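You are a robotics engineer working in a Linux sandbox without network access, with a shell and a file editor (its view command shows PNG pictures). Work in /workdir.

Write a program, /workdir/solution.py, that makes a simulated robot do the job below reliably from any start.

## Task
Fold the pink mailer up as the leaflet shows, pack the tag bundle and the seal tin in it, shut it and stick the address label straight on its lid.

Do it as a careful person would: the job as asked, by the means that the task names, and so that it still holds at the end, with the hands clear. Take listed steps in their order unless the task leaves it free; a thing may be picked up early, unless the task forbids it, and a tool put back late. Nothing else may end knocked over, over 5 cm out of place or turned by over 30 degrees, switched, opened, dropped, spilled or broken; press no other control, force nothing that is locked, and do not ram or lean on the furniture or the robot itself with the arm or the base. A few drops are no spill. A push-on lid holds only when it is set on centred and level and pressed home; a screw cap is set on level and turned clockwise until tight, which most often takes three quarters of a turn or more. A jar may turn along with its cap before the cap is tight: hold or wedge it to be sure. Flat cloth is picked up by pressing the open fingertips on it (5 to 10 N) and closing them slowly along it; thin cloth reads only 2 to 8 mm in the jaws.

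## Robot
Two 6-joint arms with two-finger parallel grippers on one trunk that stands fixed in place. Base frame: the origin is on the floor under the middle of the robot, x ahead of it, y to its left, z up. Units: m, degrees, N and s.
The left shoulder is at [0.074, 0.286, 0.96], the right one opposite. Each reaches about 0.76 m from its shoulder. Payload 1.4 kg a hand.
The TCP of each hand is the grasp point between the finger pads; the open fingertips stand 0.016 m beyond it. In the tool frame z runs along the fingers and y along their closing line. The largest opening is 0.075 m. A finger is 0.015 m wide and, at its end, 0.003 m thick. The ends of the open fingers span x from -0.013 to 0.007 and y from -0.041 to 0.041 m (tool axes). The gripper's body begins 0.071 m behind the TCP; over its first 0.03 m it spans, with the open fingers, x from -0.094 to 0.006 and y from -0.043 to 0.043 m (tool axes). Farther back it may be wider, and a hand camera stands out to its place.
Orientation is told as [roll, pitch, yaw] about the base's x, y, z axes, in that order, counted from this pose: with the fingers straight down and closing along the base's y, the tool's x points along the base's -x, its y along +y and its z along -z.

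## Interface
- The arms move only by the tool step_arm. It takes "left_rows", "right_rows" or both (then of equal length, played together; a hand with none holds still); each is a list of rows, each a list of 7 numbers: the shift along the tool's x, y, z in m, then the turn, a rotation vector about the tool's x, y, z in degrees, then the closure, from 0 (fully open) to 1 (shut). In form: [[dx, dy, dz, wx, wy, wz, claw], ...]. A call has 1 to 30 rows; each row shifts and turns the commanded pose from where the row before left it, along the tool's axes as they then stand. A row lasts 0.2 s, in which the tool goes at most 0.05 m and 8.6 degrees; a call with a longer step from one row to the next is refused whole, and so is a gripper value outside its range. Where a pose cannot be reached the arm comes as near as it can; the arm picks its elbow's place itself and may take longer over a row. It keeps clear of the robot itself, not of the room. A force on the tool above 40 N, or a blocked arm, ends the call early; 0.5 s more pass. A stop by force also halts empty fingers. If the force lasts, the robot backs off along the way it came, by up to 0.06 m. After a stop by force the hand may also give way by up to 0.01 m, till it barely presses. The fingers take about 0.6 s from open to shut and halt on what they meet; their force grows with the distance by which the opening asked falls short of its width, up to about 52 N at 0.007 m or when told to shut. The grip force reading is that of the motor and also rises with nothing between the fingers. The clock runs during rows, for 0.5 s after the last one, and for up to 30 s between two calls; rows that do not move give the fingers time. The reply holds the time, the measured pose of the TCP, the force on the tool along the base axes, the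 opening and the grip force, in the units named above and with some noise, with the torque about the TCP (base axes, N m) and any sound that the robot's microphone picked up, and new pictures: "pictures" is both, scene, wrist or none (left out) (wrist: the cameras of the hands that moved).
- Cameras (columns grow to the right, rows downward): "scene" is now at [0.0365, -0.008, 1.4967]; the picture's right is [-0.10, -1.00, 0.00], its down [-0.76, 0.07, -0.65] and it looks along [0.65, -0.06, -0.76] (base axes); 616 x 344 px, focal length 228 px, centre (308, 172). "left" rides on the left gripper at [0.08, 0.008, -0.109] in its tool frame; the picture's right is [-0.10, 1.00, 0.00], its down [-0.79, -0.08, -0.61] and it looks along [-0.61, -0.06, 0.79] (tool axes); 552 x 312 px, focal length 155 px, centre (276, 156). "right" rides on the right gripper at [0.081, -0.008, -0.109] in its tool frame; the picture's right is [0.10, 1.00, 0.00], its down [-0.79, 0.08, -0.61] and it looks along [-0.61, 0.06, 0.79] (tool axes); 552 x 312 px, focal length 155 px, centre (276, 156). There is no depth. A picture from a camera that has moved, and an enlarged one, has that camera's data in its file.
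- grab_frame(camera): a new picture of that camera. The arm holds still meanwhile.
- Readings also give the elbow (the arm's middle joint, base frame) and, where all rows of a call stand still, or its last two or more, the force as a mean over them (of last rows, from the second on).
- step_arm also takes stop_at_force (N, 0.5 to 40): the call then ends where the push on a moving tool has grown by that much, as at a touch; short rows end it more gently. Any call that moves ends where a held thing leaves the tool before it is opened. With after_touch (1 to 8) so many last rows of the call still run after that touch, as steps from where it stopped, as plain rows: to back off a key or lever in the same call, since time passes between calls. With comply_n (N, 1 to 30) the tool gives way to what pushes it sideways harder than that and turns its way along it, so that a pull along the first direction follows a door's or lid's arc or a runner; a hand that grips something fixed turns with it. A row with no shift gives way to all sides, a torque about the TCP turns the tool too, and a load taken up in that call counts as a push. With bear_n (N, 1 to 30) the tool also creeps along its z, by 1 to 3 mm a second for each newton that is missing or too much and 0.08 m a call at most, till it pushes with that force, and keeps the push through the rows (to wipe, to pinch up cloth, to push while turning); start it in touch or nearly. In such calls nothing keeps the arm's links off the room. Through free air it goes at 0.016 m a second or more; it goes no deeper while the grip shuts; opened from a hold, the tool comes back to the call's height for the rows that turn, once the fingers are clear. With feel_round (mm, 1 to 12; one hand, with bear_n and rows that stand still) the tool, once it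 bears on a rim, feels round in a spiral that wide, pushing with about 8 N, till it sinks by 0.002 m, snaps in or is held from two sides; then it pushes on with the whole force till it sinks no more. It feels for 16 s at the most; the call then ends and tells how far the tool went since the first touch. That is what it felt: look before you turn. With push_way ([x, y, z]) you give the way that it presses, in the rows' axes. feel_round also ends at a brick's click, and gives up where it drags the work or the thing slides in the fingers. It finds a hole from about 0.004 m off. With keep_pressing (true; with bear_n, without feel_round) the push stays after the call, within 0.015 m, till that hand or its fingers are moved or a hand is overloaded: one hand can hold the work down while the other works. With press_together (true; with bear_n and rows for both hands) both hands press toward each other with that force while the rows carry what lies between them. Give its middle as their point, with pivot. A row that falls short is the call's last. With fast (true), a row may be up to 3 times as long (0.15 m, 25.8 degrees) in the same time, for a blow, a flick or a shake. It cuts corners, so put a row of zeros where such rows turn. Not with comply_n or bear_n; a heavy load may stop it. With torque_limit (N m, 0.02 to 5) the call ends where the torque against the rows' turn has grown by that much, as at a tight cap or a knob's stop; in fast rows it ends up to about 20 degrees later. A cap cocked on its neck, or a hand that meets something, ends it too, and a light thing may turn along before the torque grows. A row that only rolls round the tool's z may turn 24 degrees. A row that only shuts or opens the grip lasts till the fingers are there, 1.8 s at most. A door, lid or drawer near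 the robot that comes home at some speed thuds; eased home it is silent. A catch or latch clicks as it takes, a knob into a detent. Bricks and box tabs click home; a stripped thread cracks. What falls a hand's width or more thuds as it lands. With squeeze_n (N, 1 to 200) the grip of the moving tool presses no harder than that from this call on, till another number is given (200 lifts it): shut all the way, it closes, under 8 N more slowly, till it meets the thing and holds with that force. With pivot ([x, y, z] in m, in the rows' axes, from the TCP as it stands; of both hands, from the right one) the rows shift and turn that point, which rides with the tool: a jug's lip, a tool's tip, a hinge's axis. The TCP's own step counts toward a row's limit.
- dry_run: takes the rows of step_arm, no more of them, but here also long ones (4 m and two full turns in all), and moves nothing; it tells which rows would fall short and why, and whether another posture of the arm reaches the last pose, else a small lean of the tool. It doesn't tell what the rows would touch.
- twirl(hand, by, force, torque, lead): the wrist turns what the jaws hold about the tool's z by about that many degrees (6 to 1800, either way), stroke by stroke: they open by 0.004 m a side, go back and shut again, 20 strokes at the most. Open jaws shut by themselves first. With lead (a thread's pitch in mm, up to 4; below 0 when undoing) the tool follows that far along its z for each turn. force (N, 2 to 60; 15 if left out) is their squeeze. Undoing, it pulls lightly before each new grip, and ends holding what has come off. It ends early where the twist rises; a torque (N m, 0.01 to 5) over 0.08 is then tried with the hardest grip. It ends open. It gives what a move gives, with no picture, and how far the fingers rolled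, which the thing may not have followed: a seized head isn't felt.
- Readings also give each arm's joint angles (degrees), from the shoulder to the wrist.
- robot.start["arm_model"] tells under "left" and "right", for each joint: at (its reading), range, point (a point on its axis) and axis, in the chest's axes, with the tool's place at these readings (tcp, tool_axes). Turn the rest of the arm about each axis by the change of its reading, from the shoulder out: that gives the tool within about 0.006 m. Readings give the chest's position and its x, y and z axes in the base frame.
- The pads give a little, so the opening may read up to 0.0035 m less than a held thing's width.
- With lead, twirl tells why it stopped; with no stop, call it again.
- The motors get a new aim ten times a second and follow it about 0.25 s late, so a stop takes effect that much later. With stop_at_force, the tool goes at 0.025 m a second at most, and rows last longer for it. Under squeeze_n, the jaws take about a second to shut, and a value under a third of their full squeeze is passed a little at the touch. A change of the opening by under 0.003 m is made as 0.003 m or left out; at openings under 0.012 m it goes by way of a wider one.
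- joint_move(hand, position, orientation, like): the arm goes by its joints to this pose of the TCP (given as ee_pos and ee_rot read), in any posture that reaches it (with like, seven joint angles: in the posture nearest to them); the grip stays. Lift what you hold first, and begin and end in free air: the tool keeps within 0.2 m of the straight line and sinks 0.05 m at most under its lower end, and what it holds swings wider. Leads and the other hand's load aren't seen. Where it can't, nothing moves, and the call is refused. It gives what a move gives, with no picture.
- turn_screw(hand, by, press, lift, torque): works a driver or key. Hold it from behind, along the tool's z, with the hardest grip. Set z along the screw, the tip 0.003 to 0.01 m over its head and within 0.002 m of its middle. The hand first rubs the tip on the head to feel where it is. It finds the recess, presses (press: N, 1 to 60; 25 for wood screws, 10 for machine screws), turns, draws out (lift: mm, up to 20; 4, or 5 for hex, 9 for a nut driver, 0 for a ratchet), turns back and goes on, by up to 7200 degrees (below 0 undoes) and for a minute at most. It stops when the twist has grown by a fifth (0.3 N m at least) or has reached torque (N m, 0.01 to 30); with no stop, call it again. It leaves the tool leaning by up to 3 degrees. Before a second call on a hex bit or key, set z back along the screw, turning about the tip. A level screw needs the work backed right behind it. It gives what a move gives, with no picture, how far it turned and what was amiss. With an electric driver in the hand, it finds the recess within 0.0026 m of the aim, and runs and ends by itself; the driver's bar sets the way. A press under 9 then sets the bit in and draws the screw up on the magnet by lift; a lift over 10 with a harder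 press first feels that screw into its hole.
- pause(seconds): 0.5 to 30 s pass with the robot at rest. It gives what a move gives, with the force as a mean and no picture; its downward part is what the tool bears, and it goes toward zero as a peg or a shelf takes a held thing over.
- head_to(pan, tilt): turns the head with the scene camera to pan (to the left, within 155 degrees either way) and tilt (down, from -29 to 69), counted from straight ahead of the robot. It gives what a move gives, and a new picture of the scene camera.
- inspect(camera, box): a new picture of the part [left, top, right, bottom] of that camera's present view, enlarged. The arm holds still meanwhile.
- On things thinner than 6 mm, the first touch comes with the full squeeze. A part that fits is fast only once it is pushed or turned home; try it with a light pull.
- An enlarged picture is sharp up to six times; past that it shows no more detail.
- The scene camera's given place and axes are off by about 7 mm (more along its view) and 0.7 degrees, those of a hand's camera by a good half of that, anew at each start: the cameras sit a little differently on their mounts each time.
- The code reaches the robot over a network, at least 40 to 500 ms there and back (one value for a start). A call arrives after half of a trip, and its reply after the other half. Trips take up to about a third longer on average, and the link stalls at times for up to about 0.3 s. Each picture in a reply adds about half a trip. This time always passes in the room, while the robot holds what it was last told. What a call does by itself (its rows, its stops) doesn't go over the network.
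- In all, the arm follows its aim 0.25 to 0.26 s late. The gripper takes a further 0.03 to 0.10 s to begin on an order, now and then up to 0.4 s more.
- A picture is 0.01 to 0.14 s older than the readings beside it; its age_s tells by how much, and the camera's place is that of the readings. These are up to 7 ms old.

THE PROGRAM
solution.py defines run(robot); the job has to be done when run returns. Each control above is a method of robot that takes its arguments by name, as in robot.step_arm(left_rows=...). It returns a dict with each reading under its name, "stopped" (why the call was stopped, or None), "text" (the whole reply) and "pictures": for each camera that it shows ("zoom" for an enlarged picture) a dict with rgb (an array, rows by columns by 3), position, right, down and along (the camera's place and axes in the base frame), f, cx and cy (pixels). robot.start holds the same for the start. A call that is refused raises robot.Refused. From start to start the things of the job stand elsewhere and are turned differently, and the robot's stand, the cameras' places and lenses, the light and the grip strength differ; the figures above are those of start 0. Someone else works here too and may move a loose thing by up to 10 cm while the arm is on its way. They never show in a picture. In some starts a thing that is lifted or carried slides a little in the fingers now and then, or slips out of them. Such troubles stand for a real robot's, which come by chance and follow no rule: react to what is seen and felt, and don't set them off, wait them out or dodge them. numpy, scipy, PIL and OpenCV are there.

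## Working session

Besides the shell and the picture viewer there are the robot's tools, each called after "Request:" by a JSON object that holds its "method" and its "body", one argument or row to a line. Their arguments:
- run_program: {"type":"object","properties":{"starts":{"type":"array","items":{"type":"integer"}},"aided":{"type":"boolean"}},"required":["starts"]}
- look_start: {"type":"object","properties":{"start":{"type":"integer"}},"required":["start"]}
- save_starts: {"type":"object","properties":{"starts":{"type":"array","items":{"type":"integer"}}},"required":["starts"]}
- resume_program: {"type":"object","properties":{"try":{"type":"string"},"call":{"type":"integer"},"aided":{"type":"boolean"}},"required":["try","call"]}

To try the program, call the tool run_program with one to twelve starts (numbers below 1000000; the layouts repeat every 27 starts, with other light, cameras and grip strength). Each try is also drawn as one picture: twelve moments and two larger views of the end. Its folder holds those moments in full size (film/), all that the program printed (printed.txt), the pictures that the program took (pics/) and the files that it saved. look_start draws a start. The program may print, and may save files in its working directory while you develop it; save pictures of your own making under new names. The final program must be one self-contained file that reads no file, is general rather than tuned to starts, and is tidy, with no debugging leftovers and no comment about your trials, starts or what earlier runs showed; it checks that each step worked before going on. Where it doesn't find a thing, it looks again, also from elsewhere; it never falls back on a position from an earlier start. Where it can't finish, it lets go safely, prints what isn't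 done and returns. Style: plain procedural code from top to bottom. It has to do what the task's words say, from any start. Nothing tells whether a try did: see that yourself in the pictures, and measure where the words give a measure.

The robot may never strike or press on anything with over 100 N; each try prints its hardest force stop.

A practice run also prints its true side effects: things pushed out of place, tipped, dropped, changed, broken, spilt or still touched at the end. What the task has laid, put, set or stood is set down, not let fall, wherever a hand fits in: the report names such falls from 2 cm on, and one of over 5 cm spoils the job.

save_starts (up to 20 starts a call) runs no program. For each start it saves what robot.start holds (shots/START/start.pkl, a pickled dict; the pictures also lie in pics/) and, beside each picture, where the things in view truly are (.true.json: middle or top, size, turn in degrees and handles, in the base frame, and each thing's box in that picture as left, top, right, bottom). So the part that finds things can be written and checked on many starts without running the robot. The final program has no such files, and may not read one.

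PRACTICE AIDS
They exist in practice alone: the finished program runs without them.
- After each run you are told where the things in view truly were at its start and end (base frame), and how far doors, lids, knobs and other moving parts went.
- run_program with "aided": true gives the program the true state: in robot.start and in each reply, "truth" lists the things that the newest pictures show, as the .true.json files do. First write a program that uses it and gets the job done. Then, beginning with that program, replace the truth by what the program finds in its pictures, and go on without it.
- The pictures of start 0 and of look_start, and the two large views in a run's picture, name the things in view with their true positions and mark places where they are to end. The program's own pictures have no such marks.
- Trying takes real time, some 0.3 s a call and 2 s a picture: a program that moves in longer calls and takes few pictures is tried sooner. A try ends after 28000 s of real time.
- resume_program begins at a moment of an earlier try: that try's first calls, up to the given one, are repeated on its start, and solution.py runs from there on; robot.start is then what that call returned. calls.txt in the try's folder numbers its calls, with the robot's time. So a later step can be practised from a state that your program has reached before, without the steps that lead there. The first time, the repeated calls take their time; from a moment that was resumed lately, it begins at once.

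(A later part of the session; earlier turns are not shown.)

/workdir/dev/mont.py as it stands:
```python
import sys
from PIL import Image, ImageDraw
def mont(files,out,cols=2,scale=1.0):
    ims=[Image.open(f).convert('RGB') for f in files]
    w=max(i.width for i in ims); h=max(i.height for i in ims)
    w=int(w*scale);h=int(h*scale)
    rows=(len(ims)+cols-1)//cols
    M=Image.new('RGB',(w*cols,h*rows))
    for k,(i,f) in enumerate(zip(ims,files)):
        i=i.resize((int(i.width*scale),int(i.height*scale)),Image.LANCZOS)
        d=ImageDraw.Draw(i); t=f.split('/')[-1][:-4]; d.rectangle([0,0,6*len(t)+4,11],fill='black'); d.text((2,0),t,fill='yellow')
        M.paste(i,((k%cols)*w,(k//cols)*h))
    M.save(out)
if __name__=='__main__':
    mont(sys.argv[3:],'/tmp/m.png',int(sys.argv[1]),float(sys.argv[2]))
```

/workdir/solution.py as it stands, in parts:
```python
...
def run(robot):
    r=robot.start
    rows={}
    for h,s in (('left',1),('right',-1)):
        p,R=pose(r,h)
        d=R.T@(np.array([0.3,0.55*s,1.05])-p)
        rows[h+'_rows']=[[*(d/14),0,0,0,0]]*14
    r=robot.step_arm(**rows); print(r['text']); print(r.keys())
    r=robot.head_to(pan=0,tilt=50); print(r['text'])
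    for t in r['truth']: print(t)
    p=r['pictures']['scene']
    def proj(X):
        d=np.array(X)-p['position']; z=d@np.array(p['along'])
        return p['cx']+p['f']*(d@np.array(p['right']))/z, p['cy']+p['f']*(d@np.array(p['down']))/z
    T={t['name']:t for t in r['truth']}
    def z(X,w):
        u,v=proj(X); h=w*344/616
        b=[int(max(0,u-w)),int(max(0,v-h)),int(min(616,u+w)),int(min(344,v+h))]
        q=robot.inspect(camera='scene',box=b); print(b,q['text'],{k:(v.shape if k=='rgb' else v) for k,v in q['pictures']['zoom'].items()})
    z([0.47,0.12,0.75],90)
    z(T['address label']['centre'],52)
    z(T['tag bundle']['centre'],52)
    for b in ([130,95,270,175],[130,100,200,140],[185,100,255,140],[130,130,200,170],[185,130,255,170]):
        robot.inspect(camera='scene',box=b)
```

View /tmp/m.png

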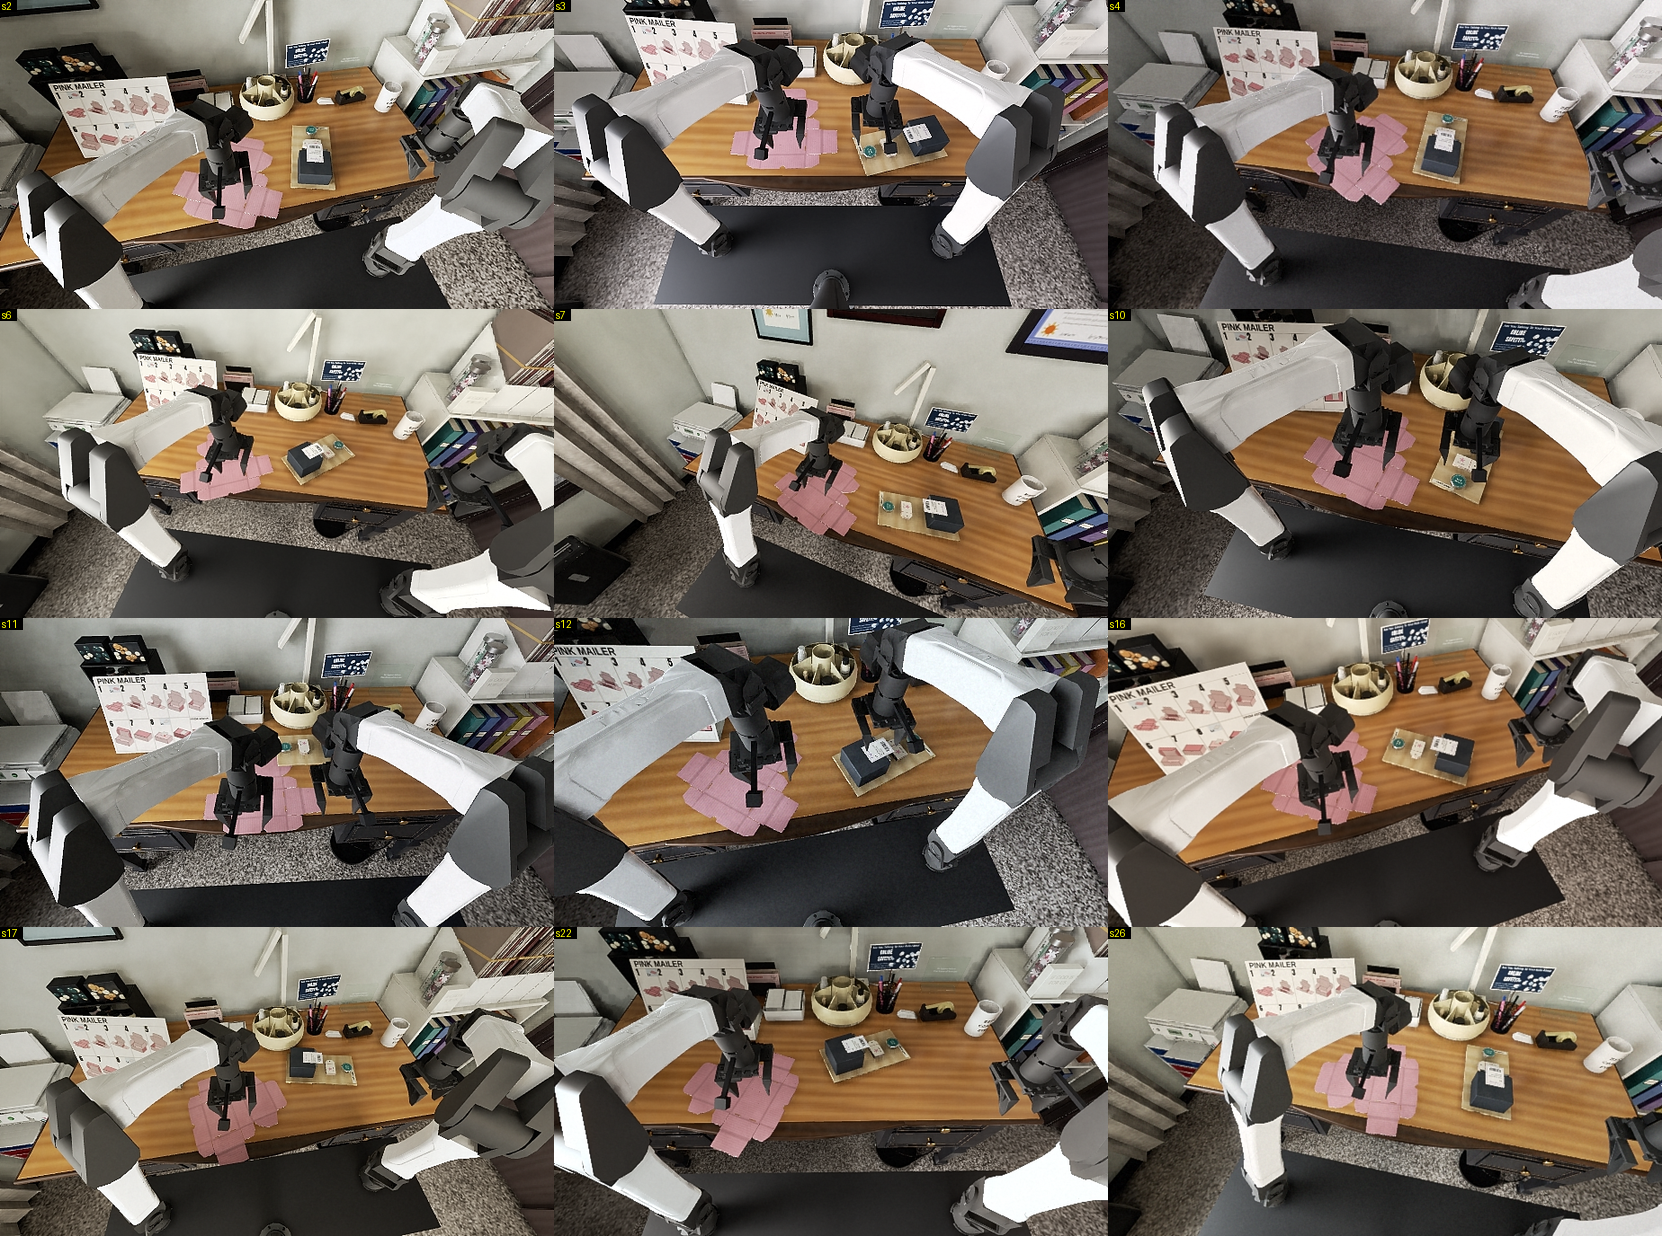

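```bash
cd /workdir; cat > dev/lib0.py <<'E'
import numpy as np, pickle, time, cv2
from PIL import Image
from scipy.spatial.transform import Rotation as Rot
np.set_printoptions(precision=4,suppress=True,linewidth=170)
R0=np.diag([-1.,1,-1])
HANDS=('left','right')
G={}
def rv(v): return Rot.from_rotvec(np.radians(v)).as_matrix()
def rpy(r,p,y): return Rot.from_euler('xyz',[r,p,y],degrees=True).as_matrix()@R0
def pose(r,h):
    return np.array(r[h+'_ee_pos']), rpy(*r[h+'_ee_rot'])
def init(robot,cmd=None):
    G['robot']=robot; G['r']=robot.start
    G['cmd']={h:[*pose(robot.start,h),1-robot.start[h+'_finger_gap']/0.0751] for h in HANDS}
    for h in HANDS: G['cmd'][h][2]=float(np.clip(G['cmd'][h][2],0,1))
    if 'arm_model' in robot.start: G['model']=robot.start['arm_model']
def fk(h,q,full=False):
    m=G['model'][h]; R=np.eye(3); t=np.zeros(3); ax=[];pt=[]
    for i in range(7):
        a=np.array(m['axis'][i]); p=np.array(m['point'][i])
        ax.append(R@a); pt.append(R@p+t+[0,0,0.96])
        if i==2: continue
        Ri=rv(a/np.linalg.norm(a)*(q[i]-m['at'][i])); t=t+R@(p-Ri@p); R=R@Ri
    P=R@np.array(m['tcp'])+t+[0,0,0.96]; RR=R@np.array(m['tool_axes']).T
    if full: return P,RR,np.array(ax),np.array(pt)
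    return P,RR
def ik(h,p,R,q0,it=60):
    q=np.array(q0,float); rg=np.array(G['model'][h]['range'])
    for k in range(it):
        P,RR,ax,pt=fk(h,q,True)
        e=np.r_[p-P,0.2*Rot.from_matrix(R@RR.T).as_rotvec()]
        if np.linalg.norm(e)<1e-4: break
        J=np.vstack([np.cross(ax,P-pt).T,0.2*ax.T])
        d=np.degrees(J.T@np.linalg.solve(J@J.T+1e-4*np.eye(6),e))
        d*=min(1,20/np.abs(d).max())
        q=np.clip(q+d,rg[:,0],rg[:,1])
    return q,np.linalg.norm(e)
def rows_for(h,ways,ns):
    p,R,c=G['cmd'][h]; rows=[]
    for (p1,R1,c1),n in zip(ways,ns):
        p1=p if p1 is None else np.array(p1,float); R1=R if R1 is None else R1; c1=c if c1 is None else c1
        w=Rot.from_matrix(R.T@R1).as_rotvec(degrees=True)/n; d=(p1-p)/n
        for k in range(n):
            rows.append([*map(float,R.T@d),*map(float,w),float(c1)]); R=R@rv(w)
        p,R,c=p1,R1,c1
    return rows,[p,R,c]
def counts(h,ways,v,w):
    p,R,c=G['cmd'][h]; ns=[]
    for p1,R1,c1 in ways:
        p1=p if p1 is None else np.array(p1,float); R1=R if R1 is None else R1
        ns.append(int(max(1,np.ceil(np.linalg.norm(p1-p)/v),np.ceil(np.degrees(Rot.from_matrix(R.T@R1).magnitude())/w)))); p,R=p1,R1
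    return ns
def go(left=None,right=None,v=0.03,w=7,hold=0,**kw):
    W={h:(x if isinstance(x,list) else [x]) for h,x in (('left',left),('right',right)) if x is not None}
    ns={h:counts(h,W[h],v,w) for h in W}
    if len(W)==2 and len(W['left'])==len(W['right']):
        ns['left']=ns['right']=[max(a,b) for a,b in zip(ns['left'],ns['right'])]
    rows={}
    for h in W: rows[h],G['cmd'][h]=rows_for(h,W[h],ns[h])
    n=max(len(x) for x in rows.values())+hold
    for h in W: rows[h]+=[[0,0,0,0,0,0,G['cmd'][h][2]]]*(n-len(rows[h]))
    pics=kw.pop('pictures',None)
    for k in range(0,n,30):
        k2=dict(kw)
        if pics and k+30>=n: k2['pictures']=pics
        r=G['r']=G['robot'].step_arm(**{h+'_rows':rows[h][k:k+30] for h in W},**k2)
        extra=[l for l in r['text'].split('\n') if not l.startswith(('left_','right_','t:','chest','head pan','left joints allow','right joints allow','truth'))]
        if extra: print('  !!',extra,r['stopped'])
        if r['stopped']: break
    return r
def show(h,tag=''):
    r=G['r']; p,R=pose(r,h); c=G['cmd'][h]
    print(tag,h,'t',r['t'],'pos',p,'err',1000*(p-c[0]).round(4),'rerr',Rot.from_matrix(R@c[1].T).as_rotvec(degrees=True).round(1),'F',r[h+'_ft_force'],'gap',r[h+'_finger_gap'],'q',np.round(r[h+'_joint angles']))
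def proj(p,X):
    d=np.array(X)-p['position']; z=d@np.array(p['along'])
    return np.stack([p['cx']+p['f']*(d@np.array(p['right']))/z, p['cy']+p['f']*(d@np.array(p['down']))/z],-1)
def zoom(cam,p,X,w):
    H,W=p['rgb'].shape[:2]
    u,v=proj(p,X); h=w*H/W
    u=np.clip(u,w,W-w); v=np.clip(v,h,H-h)
    r=G['robot'].inspect(camera=cam,box=[int(u-w),int(v-h),int(u+w),int(v+h)]); G['z']=r
    return r['pictures']['zoom']
def truth(r):
    T={t['name'].replace('pink mailer ',''):t for t in r.get('truth',[])}
    s=''
    if 'pink mailer' in T: m=T['pink mailer']; s+='box %s %s tilt %s | '%(m['centre'],m['yaw'],m['tilt'])
    print('   TRUTH',s+', '.join('%s %.0f'%(n,t['now']) for n,t in T.items() if 'now' in t))
    return T
E
cat > dev/e1.py <<'E'
def run(robot):
    init(robot); t0=time.time()
    r=robot.head_to(pan=0,tilt=55); S=r['pictures']['scene']
    go(left=([0.33,0.3,0.93],rpy(0,0,0),0),right=([0.33,-0.2,0.93],rpy(0,0,0),0)); show('left');show('right')
    for k in range(3):
        go(left=(None,None,None),right=(None,None,None)); show('left');show('right')
    for k in range(6):
        go(left=(G['cmd']['left'][0]+[0,-0.002,0],None,None)); show('left')
    for k in range(6):
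        go(left=(G['cmd']['left'][0]+[0,0,-0.002],None,None)); show('left')
    for k in range(6):
        go(left=(G['cmd']['left'][0]+[0,0,0.002],None,None)); show('left')
    print('real',time.time()-t0)
    go(right=([0.3,-0.4,0.93],rpy(0,0,0),0))
    for R,c in ((rpy(-90,0,0)@rv([0,0,0]),0),(rpy(-90,0,0)@rv([0,0,0]),1),(rpy(-90,0,0)@rv([0,0,-90]),0),(rpy(-90,0,0)@rv([0,0,-90]),1)):
        go(left=([0.36,-0.05,1.1],R,c),hold=3); show('left')
        zoom('scene',S,[0.36,0.04,1.1],120)
        zoom('scene',S,[0.36,-0.02,1.1],50)
        r=robot.grab_frame(camera='left')
        zoom('left',r['pictures']['left'],G['cmd']['left'][0],90)
    print('real',time.time()-t0)
E
cat dev/lib0.py dev/e1.py > solution.py
```

```text
(no output)
```

Request:
{"method": "run_program", "body": {
  "starts": [0],
  "aided": true
}}

```text
start 0: the program ran to its end; ended at 41 s after 44 calls; force stops 0; side effects: none; picture: runs/006_start0/film.png
truly, at the start (base frame, m): pink mailer middle [0.428, 0.124, 0.751], turned -103.0 degrees; tag bundle middle [0.436, -0.348, 0.768], turned -18.0 degrees; pink mailer inside top [0.432, 0.123, 0.752], turned -103.0 degrees; seal tin middle [0.412, -0.421, 0.767], turned -18.0 degrees; address label middle [0.464, -0.262, 0.834], turned -18.0 degrees; pink mailer right front ear middle [0.322, 0.038, 0.751], turned to -0.0 degrees (shut 90.0, open 0.0); pink mailer front wall middle [0.345, 0.143, 0.751], turned to 0.0 degrees (shut 90.0, open 0.0); pink mailer right outer wall middle [0.401, 0.012, 0.751], turned to -0.0 degrees (shut 90.0, open 0.0); pink mailer right wall top middle [0.394, -0.019, 0.751], turned to 0.0 degrees (shut 90.0, open 0.0); pink mailer right inner wall middle [0.387, -0.049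, 0.751], turned to 0.0 degrees (shut 90.0, open 0.0); pink mailer right back ear middle [0.484, -0.001, 0.751], turned to 0.0 degrees (shut 90.0, open 0.0); pink mailer left front ear middle [0.371, 0.248, 0.751], turned to -0.0 degrees (shut 90.0, open 0.0); pink mailer back wall middle [0.511, 0.104, 0.751], turned to -0.0 degrees (shut 90.0, open 0.0); pink mailer left outer wall middle [0.454, 0.236, 0.751], turned to -0.0 degrees (shut 90.0, open 0.0); pink mailer left wall top middle [0.461, 0.266, 0.751], turned to 0.0 degrees (shut 90.0, open 0.0); label feeder middle [0.476, -0.223, 0.796], turned -18.0 degrees
truly, at the end (base frame, m): pink mailer middle [0.428, 0.124, 0.751], turned -103.0 degrees; tag bundle middle [0.436, -0.348, 0.768], turned -18.0 degrees; pink mailer inside top [0.432, 0.123, 0.752], turned -103.0 degrees; seal tin middle [0.412, -0.421, 0.767], turned -18.0 degrees; address label middle [0.464, -0.262, 0.834], turned -18.0 degrees; swap goods board middle [0.45, -0.305, 0.754], turned -18.0 degrees; label feeder middle [0.476, -0.223, 0.796], turned -18.0 degrees; pink mailer right inner wall middle [0.387, -0.049, 0.751], turned to 0.0 degrees (shut 90.0, open 0.0); pink mailer right wall top middle [0.394, -0.019, 0.751], turned to 0.0 degrees (shut 90.0, open 0.0); pink mailer right outer wall middle [0.401, 0.012, 0.751], turned to -0.0 degrees (shut 90.0, open 0.0); pink mailer right front ear middle [0.322, 0.038, 0.751], turned to -0.0 degrees (shut 90.0, open 0.0); pink mailer right back ear middle [0.484, -0.001, 0.751], turned to 0.0 degrees (shut 90.0, open 0.0); desk top right drawer middle [0.512, -0.512, 0.636], slid to 0.0 (shut 0.0, open 0.33); pink mailer front wall middle [0.345, 0.143, 0.751], turned to 0.0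 degrees (shut 90.0, open 0.0); pink mailer right lid wing middle [0.571, -0.012, 0.751], turned to 0.0 degrees (shut 90.0, open 0.0); pink mailer back wall middle [0.511, 0.104, 0.751], turned to -0.0 degrees (shut 90.0, open 0.0)
truly, parts that move: pink mailer right front ear turns from 90 (shut) to 0 (open) degrees: -0 at the start, -0 to -0 on the way, -0 at the end; pink mailer front wall turns from 90 (shut) to 0 (open) degrees: 0 at the start, 0 to 0 on the way, 0 at the end; pink mailer right outer wall turns from 90 (shut) to 0 (open) degrees: -0 at the start, -0 to -0 on the way, -0 at the end; pink mailer right wall top turns from 90 (shut) to 0 (open) degrees: 0 at the start, 0 to 0 on the way, 0 at the end; pink mailer right inner wall turns from 90 (shut) to 0 (open) degrees: 0 at the start, 0 to 0 on the way, 0 at the end; pink mailer right back ear turns from 90 (shut) to 0 (open) degrees: 0 at the start, 0 to 0 on the way, 0 at the end; pink mailer left front ear turns from 90 (shut) to 0 (open) degrees: -0 at the start, -0 to -0 on the way, -0 at the end; pink mailer back wall turns from 90 (shut) to 0 (open) degrees: -0 at the start, -0 to -0 on the way, -0 at the end
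   0. 105.  65.  91.   2.]
 left t 14.6 pos [0.3305 0.2906 0.9306] err [0.5 2.6 4.6] rerr [ 0.6 -0.5  0. ] F [0.2, 0.6, 2.1] gap 0.0751 q [  2.  10.   0. 105.  65.  91.   2.]
 left t 15.5 pos [0.3307 0.2906 0.9286] err [0.7 2.6 4.6] rerr [ 0.6 -0.7 -0.1] F [0.3, 1.3, 3.4] gap 0.0751 q [  2.  10.   0. 106.  64.  91.   2.]
 left t 16.4 pos [0.3308 0.291  0.9261] err [0.8 3.  4.1] rerr [ 0.6 -0.7  0. ] F [0.5, 1.2, 2.4] gap 0.0751 q [  2.  10.   0. 106.  63.  91.   2.]
 left t 17.3 pos [0.3306 0.2904 0.9248] err [0.6 2.4 4.8] rerr [ 0.6 -0.6 -0.1] F [-0.4, 0.8, 2.2] gap 0.0751 q [  2.  10.   0. 106.  63.  91.   2.]
 left t 18.2 pos [0.3304 0.2903 0.9223] err [0.4 2.3 4.3] rerr [ 0.6 -0.7 -0.1] F [-0.7, 1.9, 2.8] gap 0.0751 q [  2.  10.   0. 107.  63.  91.   2.]
 left t 19.2 pos [0.33   0.2904 0.9226] err [0.  2.4 2.6] rerr [ 0.6 -0.6 -0.1] F [-1.8, 0.0, 0.5] gap 0.0751 q [  2.  10.   0. 107.  63.  91.   2.]
 left t 20.1 pos [0.33   0.2906 0.9225] err [0.  2.6 0.5] rerr [ 0.6 -0.5  0. ] F [-2.7, 0.4, -0.5] gap 0.0751 q [  2.  10.   0. 107.  63.  91.   2.]
 left t 21.0 pos [0.3293 0.2903 0.9228] err [-0.7  2.3 -1.2] rerr [ 0.6 -0.3 -0.1] F [-4.5, -0.3, -2.2] gap 0.0751 q [  2.  10.   0. 107.  63.  91.   2.]
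 left t 21.9 pos [0.3284 0.2906 0.9239] err [-1.6  2.6 -2.1] rerr [ 0.6 -0.1  0. ] F [-2.2, 0.3, -1.2] gap 0.0751 q [  2.  10.   0. 106.  63.  91.   2.]
 left t 22.8 pos [0.3283 0.2903 0.9256] err [-1.7  2.3 -2.4] rerr [ 0.6 -0.  -0.1] F [-2.7, 0.9, -1.7] gap 0.0751 q [  2.  10.   0. 106.  64.  91.   2.]
 left t 23.8 pos [0.329  0.2905 0.9277] err [-1.   2.5 -2.3] rerr [ 0.6 -0.  -0.1] F [-3.2, 0.4, -1.5] gap 0.0751 q [  2.  10.   0. 106.  64.  91.   2.]
real 15.300994873046875
 left t 29.8 pos [ 0.362  -0.0473  1.1048] err [2.  2.7 4.8] rerr [ 0.1 -0.8  0.3] F [0.1, 0.7, 0.6] gap 0.0751 q [ 28.  15.   0. 114. -39.  28.  89.]
 left t 33.0 pos [ 0.3626 -0.048   1.1038] err [2.6 2.  3.8] rerr [-0.3 -0.7  0.3] F [0.7, 0.9, 1.6] gap 0.0 q [ 28.  15.   0. 115. -41.  28.  90.]
  !! ['left hand out of reach, approached as far as the arm can: row 5 (row 5: joint 6 at its end (1 is at the shoulder); short by 0.0 m and 4.0 degrees)'] None
 left t 36.1 pos [ 0.363  -0.0488  1.1001] err [3.  1.2 0.1] rerr [  1.1 -60.4  -0.6] F [1.5, -0.7, 0.2] gap 0.0751 q [ 28.  17.   0. 118. -42.  28. 117.]
 left t 39.4 pos [ 0.363  -0.049   1.0982] err [ 3.   1.  -1.8] rerr [  1.5 -59.5  -0.9] F [2.5, -0.3, -0.1] gap 0.0 q [ 28.  17.   0. 118. -41.  28. 117.]
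real 31.787025213241577
```

```bash
cd /workdir; head -16 runs/006_start0/printed.txt; ls runs/006_start0/pics | grep png; python3 dev/mont.py 2 1.2 $(ls runs/006_start0/pics/0[23][0-9]*.png | head -8)
```

```text
 left t 4.4 pos [0.3315 0.3002 0.9349] err [1.5 0.2 4.9] rerr [ 0.6 -0.5  0.2] F [1.4, -1.7, 2.2] gap 0.0751 q [  0.  10.   0. 104.  66.  91.   0.]
 right t 4.4 pos [ 0.3256 -0.2016  0.9305] err [-4.4 -1.6  0.5] rerr [0.2 0.5 0.3] F [-4.0, -2.2, -0.3] gap 0.0751 q [ 18.  13.   0. 102.  66.  90.  17.]
 left t 5.3 pos [0.3314 0.3003 0.9349] err [1.4 0.3 4.9] rerr [ 0.6 -0.5  0.2] F [0.3, -1.1, 2.2] gap 0.0751 q [  0.  10.   0. 104.  66.  91.   0.]
 right t 5.3 pos [ 0.3259 -0.2014  0.9302] err [-4.1 -1.4  0.2] rerr [0.2 0.6 0.3] F [-3.5, -2.3, -1.8] gap 0.0751 q [ 18.  13.   0. 102.  66.  90.  17.]
 left t 6.3 pos [0.3313 0.3003 0.9349] err [1.3 0.3 4.9] rerr [ 0.6 -0.5  0.2] F [0.0, -0.7, 0.9] gap 0.0751 q [  0.  10.   0. 104.  66.  91.   0.]
 right t 6.3 pos [ 0.326  -0.2014  0.9302] err [-4.  -1.4  0.2] rerr [0.2 0.5 0.3] F [-2.6, -1.5, -0.2] gap 0.0751 q [ 18.  13.   0. 102.  66.  90.  17.]
 left t 7.2 pos [0.3313 0.3003 0.9348] err [1.3 0.3 4.8] rerr [ 0.6 -0.5  0.2] F [0.5, -1.8, 1.4] gap 0.0751 q [  0.  10.   0. 104.  66.  91.   0.]
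 right t 7.2 pos [ 0.326  -0.2013  0.9302] err [-4.  -1.3  0.2] rerr [0.2 0.5 0.3] F [-3.4, -3.0, 0.2] gap 0.0751 q [ 18.  13.   0. 102.  66.  90.  17.]
 left t 8.1 pos [0.3308 0.2999 0.9335] err [0.8 1.9 3.5] rerr [ 0.6 -0.4  0.1] F [0.1, -0.3, 1.2] gap 0.0751 q [  0.  10.   0. 104.  65.  91.   0.]
 left t 9.0 pos [0.3307 0.2988 0.9335] err [0.7 2.8 3.5] rerr [ 0.6 -0.4  0. ] F [-0.9, 0.9, 1.6] gap 0.0751 q [  1.  10.   0. 104.  65.  91.   0.]
 left t 10.0 pos [0.331  0.2972 0.9333] err [1.  3.2 3.3] rerr [ 0.6 -0.5  0. ] F [-0.2, 1.4, 1.7] gap 0.0751 q [  1.  10.   0. 104.  65.  91.   1.]
 left t 10.9 pos [0.3307 0.2954 0.9332] err [0.7 3.4 3.2] rerr [ 0.6 -0.5  0. ] F [2.5, 1.1, 0.9] gap 0.0751 q [  1.  10.   0. 104.  65.  91.   1.]
 left t 11.8 pos [0.3308 0.2937 0.9334] err [0.8 3.7 3.4] rerr [ 0.6 -0.5  0. ] F [1.2, 2.2, 2.3] gap 0.0751 q [  2.  10.   0. 104.  65.  91.   2.]
 left t 12.7 pos [0.3306 0.2902 0.9335] err [0.6 2.2 3.5] rerr [ 0.6 -0.5 -0.1] F [0.0, 0.7, 1.4] gap 0.0751 q [  2.  10.   0. 104.  65.  91.   2.]
 left t 13.6 pos [0.3309 0.2905 0.9327] err [0.9 2.5 4.7] rerr [ 0.6 -0.5 -0.1] F [0.6, 1.1, 0.9] gap 0.0751 q [  2.  10.   0. 105.  65.  91.   2.]
 left t 14.6 pos [0.3305 0.2906 0.9306] err [0.5 2.6 4.6] rerr [ 0.6 -0.5  0. ] F [0.2, 0.6, 2.1] gap 0.0751 q [  2.  10.   0. 105.  65.  91.   2.]
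000_left.png
000_right.png
000_scene.png
001_scene.png
031_zoom.png
032_zoom.png
033_left.png
034_zoom.png
036_zoom.png
037_zoom.png
038_left.png
039_zoom.png
042_zoom.png
043_zoom.png
044_left.png
045_zoom.png
047_zoom.png
048_zoom.png
049_left.png
050_zoom.png
```

View /tmp/m.png

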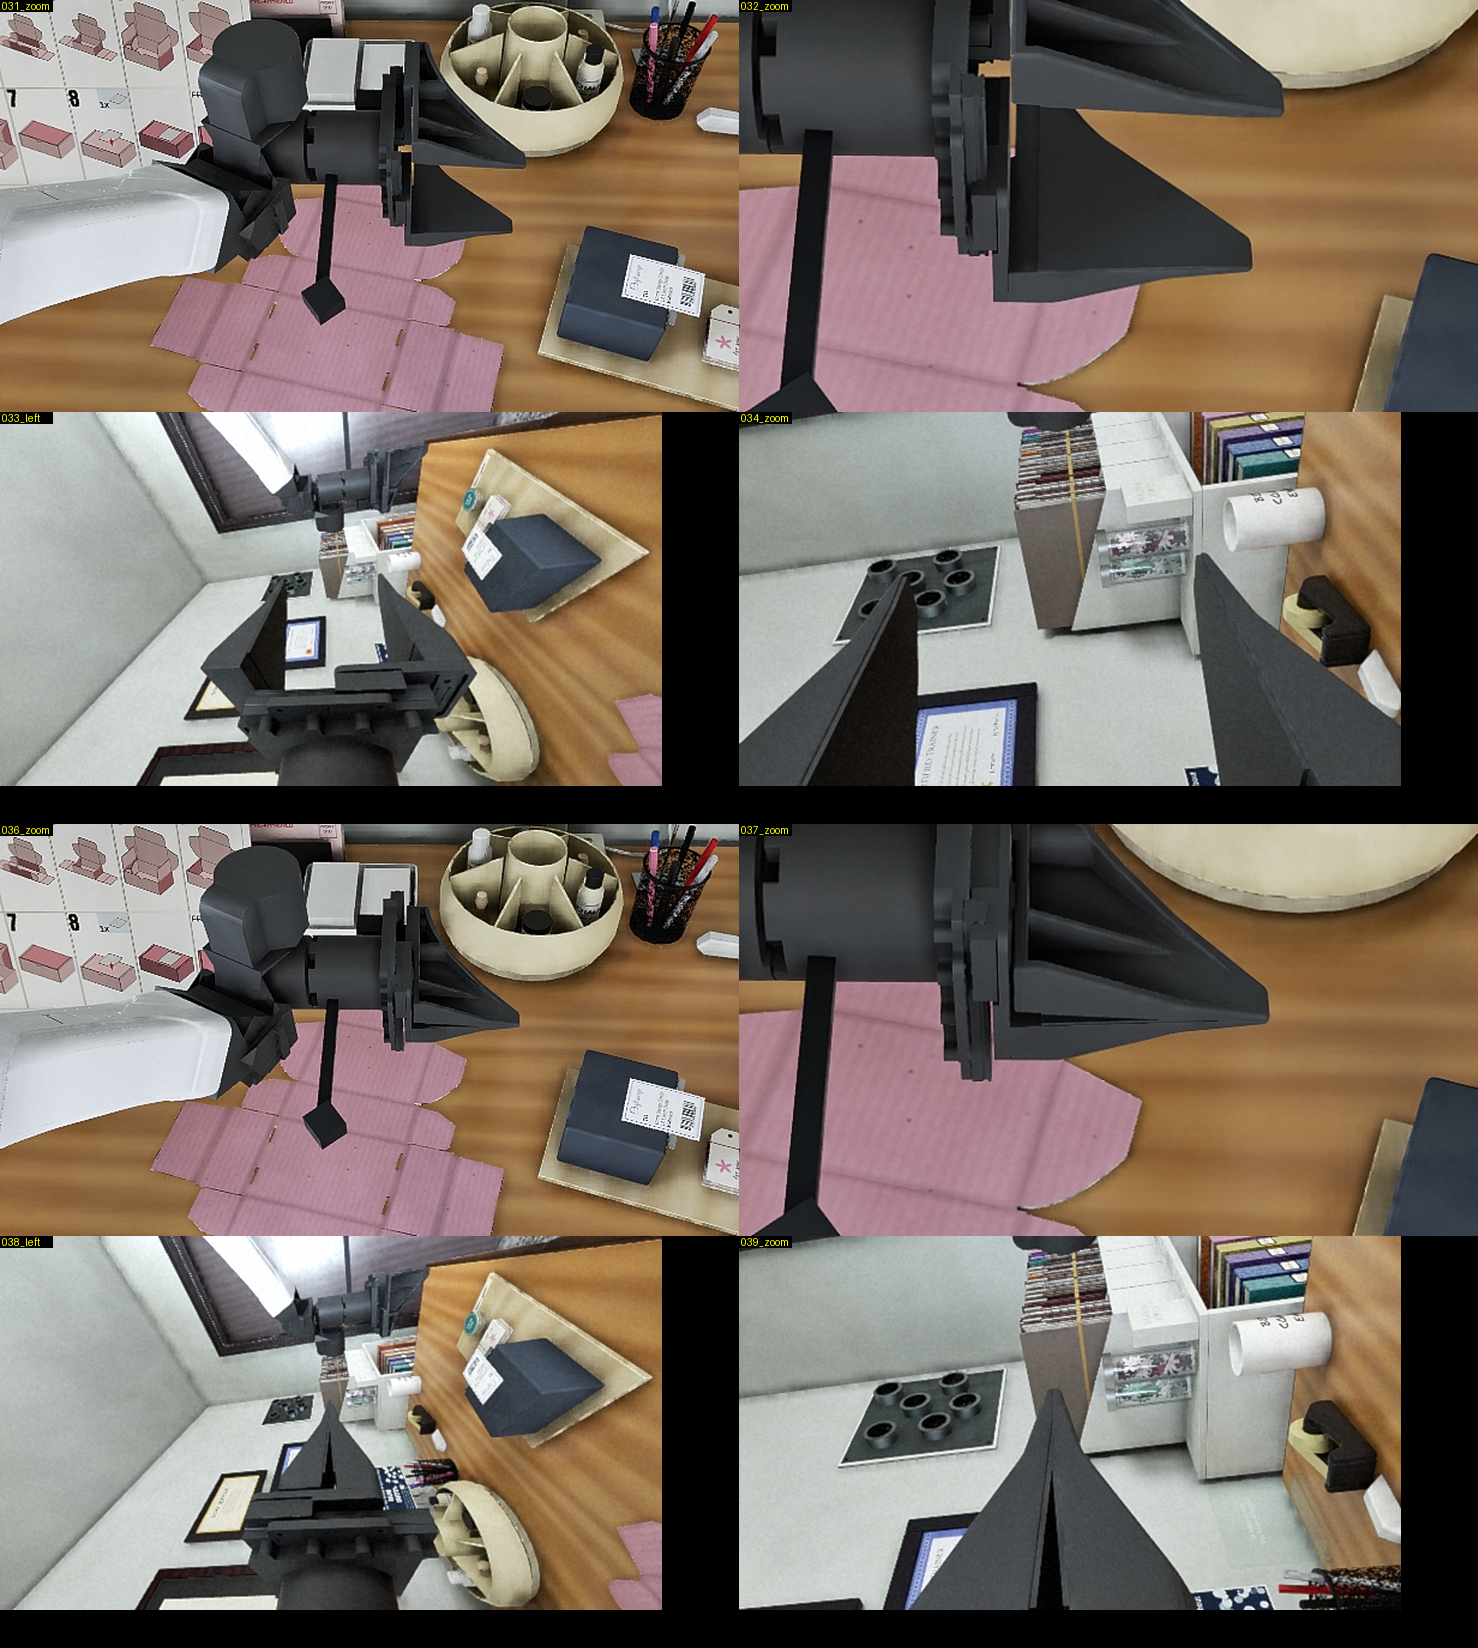

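```bash
cd /workdir; cat > /tmp/rect.py <<'E'
import json,numpy as np,cv2
from PIL import Image
from scipy.optimize import minimize
from scipy.ndimage import map_coordinates,gaussian_filter
from scipy.spatial.transform import Rotation as Rot
c=json.load(open('runs/005_start0/pics/003_zoom.json')); im=np.array(Image.open('runs/005_start0/pics/003_zoom.png').convert('RGB'))
def uv(X,Y,a):
    yaw=np.radians(-103); o=np.array([0.428,0.124,0.7515])
    P=np.stack([X,Y,0*X],-1)@Rot.from_rotvec([a[3],a[4],yaw*0+a[5]]).as_matrix().T+a[:3]
    P=P@Rot.from_rotvec([0,0,yaw]).as_matrix().T+o
    d=P-np.array(c['position']); z=d@np.array(c['along'])
    return c['cx']+c['f']*(d@np.array(c['right']))/z-0.5, c['cy']+c['f']*(d@np.array(c['down']))/z-0.5
L=[]
for y in (-0.056,0.056,0.1138,0.2234): L.append(np.c_[np.linspace(-0.07,0.07,60),np.full(60,y)])
for s in(-1,1):
    L.append(np.c_[np.full(30,s*0.0835),np.linspace(-0.105,-0.062,30)]);L.append(np.c_[np.full(30,s*0.0835),np.linspace(0.062,0.105,30)])
    L.append(np.c_[np.full(60,s*0.078),np.linspace(0.125,0.21,60)])
    L.append(np.c_[np.full(60,s*0.1462),np.linspace(-0.045,0.045,60)])
L=np.vstack(L); g=gaussian_filter(im.astype(float).mean(2),1.2)
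def cost(a):
    a=a*[.001,.001,.001,.01,.01,.01];u,v=uv(L[:,0],L[:,1],a); return map_coordinates(g,[v,u],order=1).mean()
r=minimize(cost,[0,12.5,0,0,0,-1.],method='Powell'); print(r.x,r.fun); a=r.x*[.001,.001,.001,.01,.01,.01]
s=0.0003
X,Y=np.meshgrid(np.arange(-0.22,0.22,s),np.arange(0.29,-0.13,-s))
u,v=uv(X,Y,a)
out=cv2.remap(im,u.astype('f4'),v.astype('f4'),cv2.INTER_CUBIC)
f=gaussian_filter(out[...,2].astype(float)-out[...,1],1.5)
m=(f>-8).astype('u1')
cs,_=cv2.findContours(m,cv2.RETR_LIST,cv2.CHAIN_APPROX_NONE)
for k in cs:
    if len(k)>100 and X[0,k[:,0,0]].min()>-0.215:
        p=cv2.approxPolyDP(k,2.2,True)[:,0]; print([(round(float(X[0,i])*1000,1),round(float(Y[j,0])*1000,1)) for i,j in p]); cv2.polylines(out,[p],True,(0,255,0))
Image.fromarray(out).save('/tmp/m.png')
E
python3 /tmp/rect.py
```

```text
[-0.20905804 12.74334145  0.10898822  0.18690214 -0.32219841 -1.77959984] 136.01906505041507
[(219.8, -103.0), (197.0, -109.0), (194.3, -108.1), (191.9, -110.2), (190.7, -109.6), (189.2, -106.9), (189.8, -105.4), (188.9, -105.1), (188.6, -108.4), (189.8, -109.9), (188.6, -110.8), (179.0, -113.5), (173.6, -113.5), (171.8, -115.3), (166.4, -114.1), (166.4, -116.2), (161.0, -117.7), (157.4, -115.6), (153.8, -115.3), (152.0, -117.1), (148.1, -116.8), (149.3, -114.1), (146.6, -114.4), (145.1, -116.5), (144.5, -115.6), (145.4, -114.1), (143.6, -113.8), (143.6, -116.8), (140.0, -118.0), (137.6, -115.6), (134.6, -118.9), (133.1, -118.3), (127.7, -126.1), (124.4, -123.4), (125.0, -120.7), (123.5, -121.3), (122.0, -124.0), (119.3, -124.0), (116.3, -120.4), (113.6, -120.7), (110.6, -124.0), (107.0, -121.3), (104.6, -122.8), (106.7, -123.7), (105.5, -127.9), (103.7, -127.0), (104.0, -125.5), (100.4, -126.4), (101.3, -127.9), (99.5, -127.9), (98.9, -129.7), (219.8, -129.7)]
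[(153.5, -98.8), (140.9, -100.6), (135.5, -102.7), (137.3, -103.6), (139.4, -102.4), (142.7, -102.7), (145.7, -100.6), (148.1, -101.8)]
[(81.8, -18.4), (83.6, -19.9), (83.3, -38.2), (82.1, -39.7), (80.9, -38.5), (80.3, -20.2)]
[(-81.4, -17.8), (-78.7, -20.5), (-78.7, -39.1), (-80.2, -41.2), (-82.6, -40.0), (-82.9, -19.9)]
[(81.2, 41.3), (83.0, 40.7), (83.9, 37.7), (83.6, 19.7), (82.7, 18.5), (81.2, 18.8), (80.0, 20.9), (79.7, 39.2)]
[(-82.0, 41.6), (-80.5, 41.6), (-79.0, 39.5), (-79.0, 21.2), (-80.2, 18.5), (-82.0, 18.8), (-83.2, 20.9), (-82.9, 40.4)]
[(-61.6, 275.3), (-68.8, 269.6), (-73.0, 261.5), (-73.9, 225.8), (-77.2, 224.0), (-78.7, 220.7), (-81.4, 218.6), (-125.8, 203.3), (-127.9, 200.6), (-127.6, 164.0), (-126.4, 161.0), (-112.3, 139.4), (-105.1, 131.0), (-95.5, 122.9), (-90.1, 119.3), (-83.8, 116.9), (-82.6, 115.4), (-85.3, 112.4), (-105.1, 111.5), (-111.7, 110.3), (-134.5, 96.8), (-135.4, 65.9), (-134.8, 62.9), (-131.5, 59.0), (-132.4, 57.2), (-142.6, 56.9), (-146.2, 53.3), (-202.0, 51.2), (-204.4, 50.3), (-205.0, 41.9), (-206.8, 38.3), (-206.8, 22.7), (-205.0, 17.6), (-204.7, -17.2), (-206.5, -21.7), (-206.8, -29.5), (-204.7, -49.3), (-200.5, -50.8), (-146.8, -53.5), (-141.7, -56.8), (-132.7, -57.1), (-131.8, -58.9), (-134.8, -64.0), (-134.5, -95.5), (-130.6, -98.8), (-108.4, -110.5), (-85.0, -112.0), (-80.2, -113.8), (-11.5, -113.8), (-9.7, -112.6), (-8.2, -108.4), (-5.2, -105.1), (3.2, -103.3), (6.2, -104.5), (10.1, -108.4), (11.9, -112.9), (14.0, -113.8), (73.7, -113.8), (75.2, -115.3), (74.6, -116.8), (56.0, -120.7), (51.5, -122.8), (53.9, -123.7), (60.5, -122.8), (68.9, -119.2), (70.4, -120.1), (74.0, -119.2), (77.9, -117.1), (81.2, -117.7), (83.6, -116.2), (84.8, -117.4), (86.0, -115.9), (90.8, -116.5), (94.7, -114.4), (98.9, -115.3), (100.7, -113.8), (104.6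, -113.8), (117.2, -110.8), (126.5, -106.0), (128.3, -106.6), (130.1, -105.1), (132.8, -105.4), (134.9, -103.0), (130.4, -103.6), (129.5, -101.2), (136.4, -94.9), (136.1, -62.2), (134.6, -58.9), (135.5, -57.7), (144.5, -56.8), (146.9, -53.8), (202.7, -50.8), (205.4, -49.3), (205.7, -42.4), (207.5, -37.3), (207.2, -20.2), (205.7, -16.6), (205.4, 13.7), (205.7, 17.9), (207.2, 20.9), (206.6, 39.2), (205.1, 41.6), (204.5, 50.6), (146.6, 53.9), (142.7, 57.2), (134.3, 57.8), (133.4, 59.3), (135.8, 63.2), (134.9, 96.8), (111.5, 110.6), (85.7, 112.7), (80.9, 115.7), (93.2, 121.1), (101.3, 127.1), (113.9, 141.5), (125.9, 160.1), (127.4, 165.8), (126.8, 200.3), (125.3, 202.4), (81.2, 218.0), (77.9, 220.4), (77.0, 222.8), (72.8, 227.0), (73.1, 252.8), (71.0, 262.7), (65.0, 271.4), (58.7, 275.6), (49.7, 277.4), (-53.2, 277.4)]
```

View /tmp/m.png

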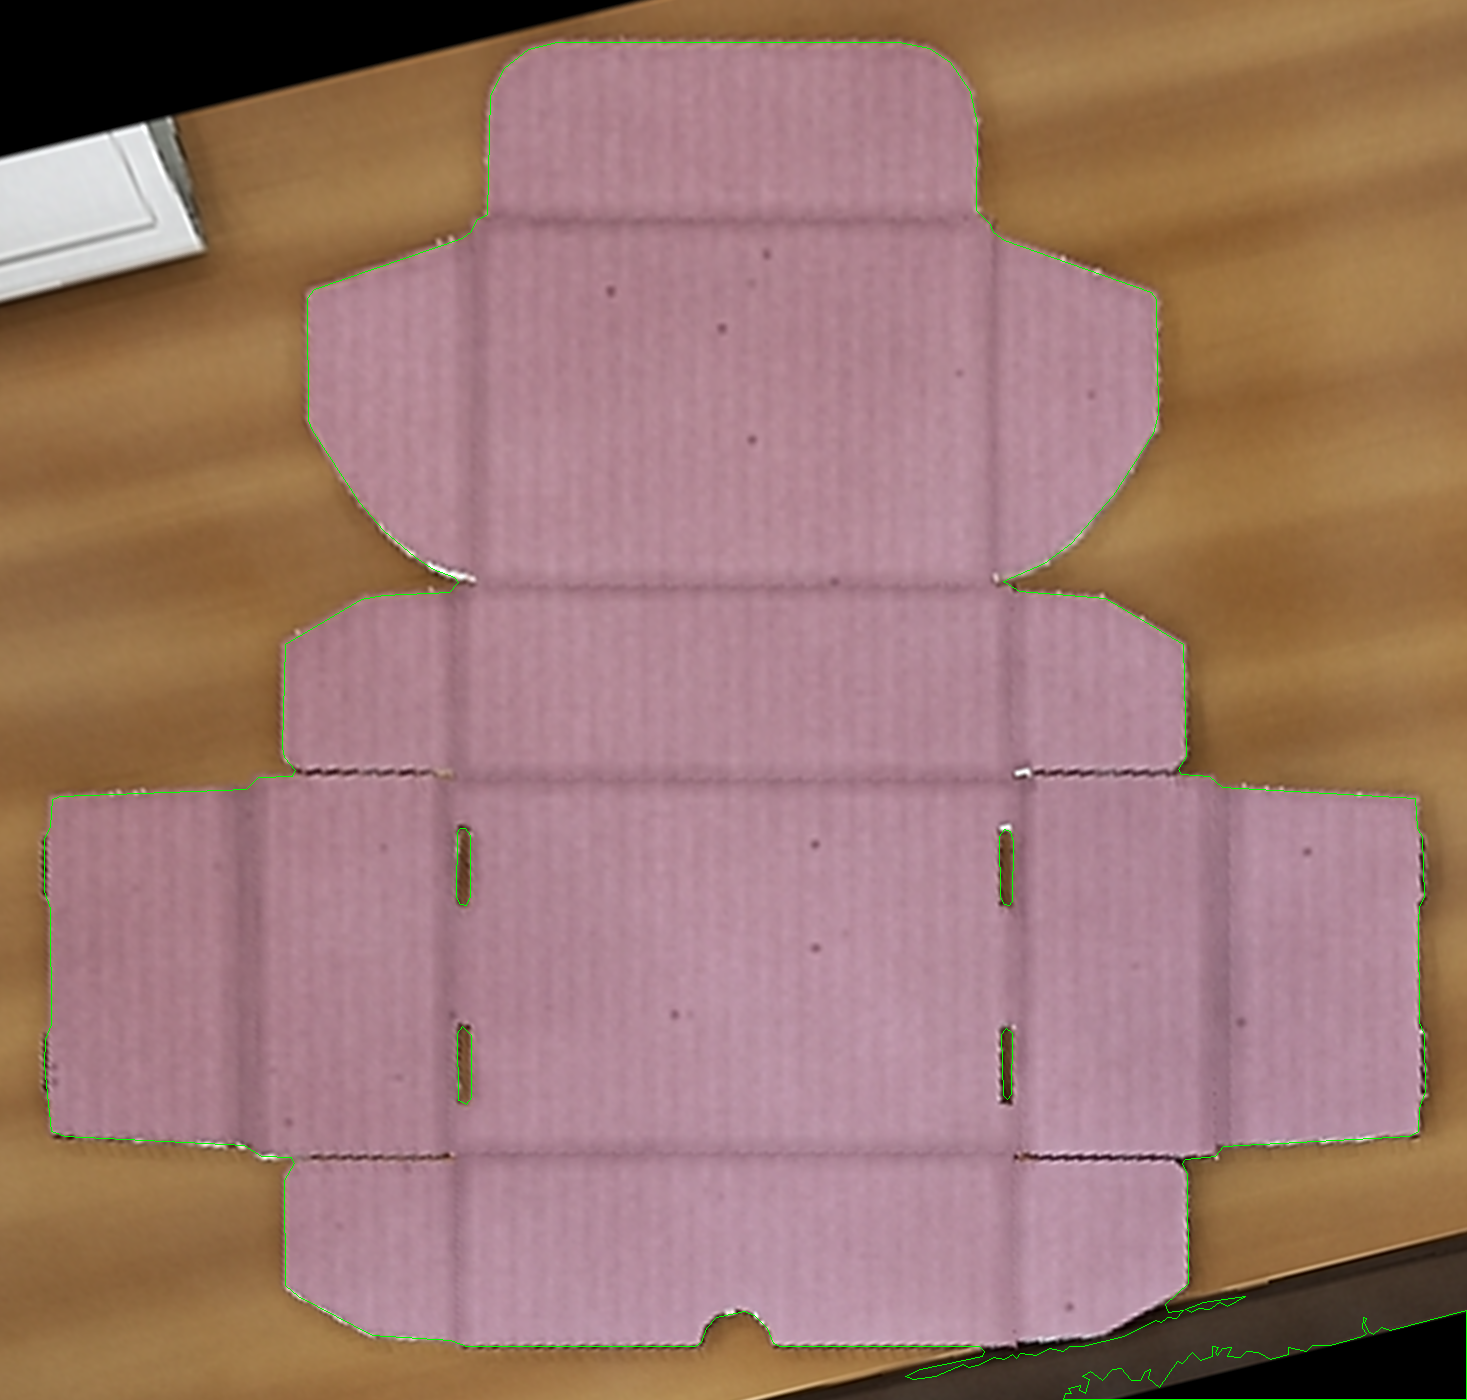

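```bash
cd /workdir; cat > dev/e2.py <<'E'
def run(robot):
    init(robot); rng=np.random.default_rng(1); D=[]
    T={t['name']:t for t in robot.start['truth']}; c=np.array(T['pink mailer']['centre'])
    park={'left':([0.25,0.55,0.97],rpy(0,0,0),1),'right':([0.25,-0.45,0.97],rpy(0,0,0),1)}
    go(**park)
    r=robot.head_to(pan=8,tilt=58); S=r['pictures']['scene']; z=zoom('scene',S,c+[0.06,0,0],100)
    for h in HANDS:
        s=1 if h=='left' else -1; n=0; t=0
        while n<30 and t<5000:
            t+=1
            p=c+rng.uniform([-0.12,-0.15,0.07],[0.1,0.15,0.16])
            R=rv([0,0,-s*rng.uniform(-30,90)])@rv([0,-rng.uniform(-15,50),0])@rv([rng.uniform(-25,25),0,0])@R0
            R=R@rv([0,0,rng.uniform(-90,90)])
            cam=p+R@[0.08,0,-0.109]; al=R@[-0.61,0,0.79]; d=c+[0.03,0,0]-cam
            if d@al/np.linalg.norm(d)<0.8 or cam[2]<0.86: continue
            q=np.array(G['r'][h+'_joint angles']); p0,Rr,_=G['cmd'][h]; ok=True; rg=np.array(G['model'][h]['range'])
            for a in np.linspace(0.2,1,5):
                Ra=Rr@Rot.from_rotvec(a*Rot.from_matrix(Rr.T@R).as_rotvec()).as_matrix()
                q,e=ik(h,p0+a*(p-p0),Ra,q,15)
                m=np.minimum(q-rg[:,0],rg[:,1]-q); m[2]=99
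                if e>1e-3 or m.min()<5 or q[3]<25: ok=False;break
            if not ok: continue
            qp=G['r'][h+'_joint angles']
            r=go(**{h:(p,R,n%2)},hold=3,pictures='wrist'); show(h); n+=1
            D.append(dict(h=h,r={k:v for k,v in r.items() if k!='text'},qp=qp,cmd=list(G['cmd'][h])))
        go(**{h:[(G['cmd'][h][0]*[1,1,0]+[0,0,0.95],None,1),park[h]]})
    pickle.dump(dict(D=D,start=robot.start,scene=z,T=T),open('cal.pkl','wb'))
E
cat dev/lib0.py dev/e2.py > solution.py
```

```text
(no output)
```

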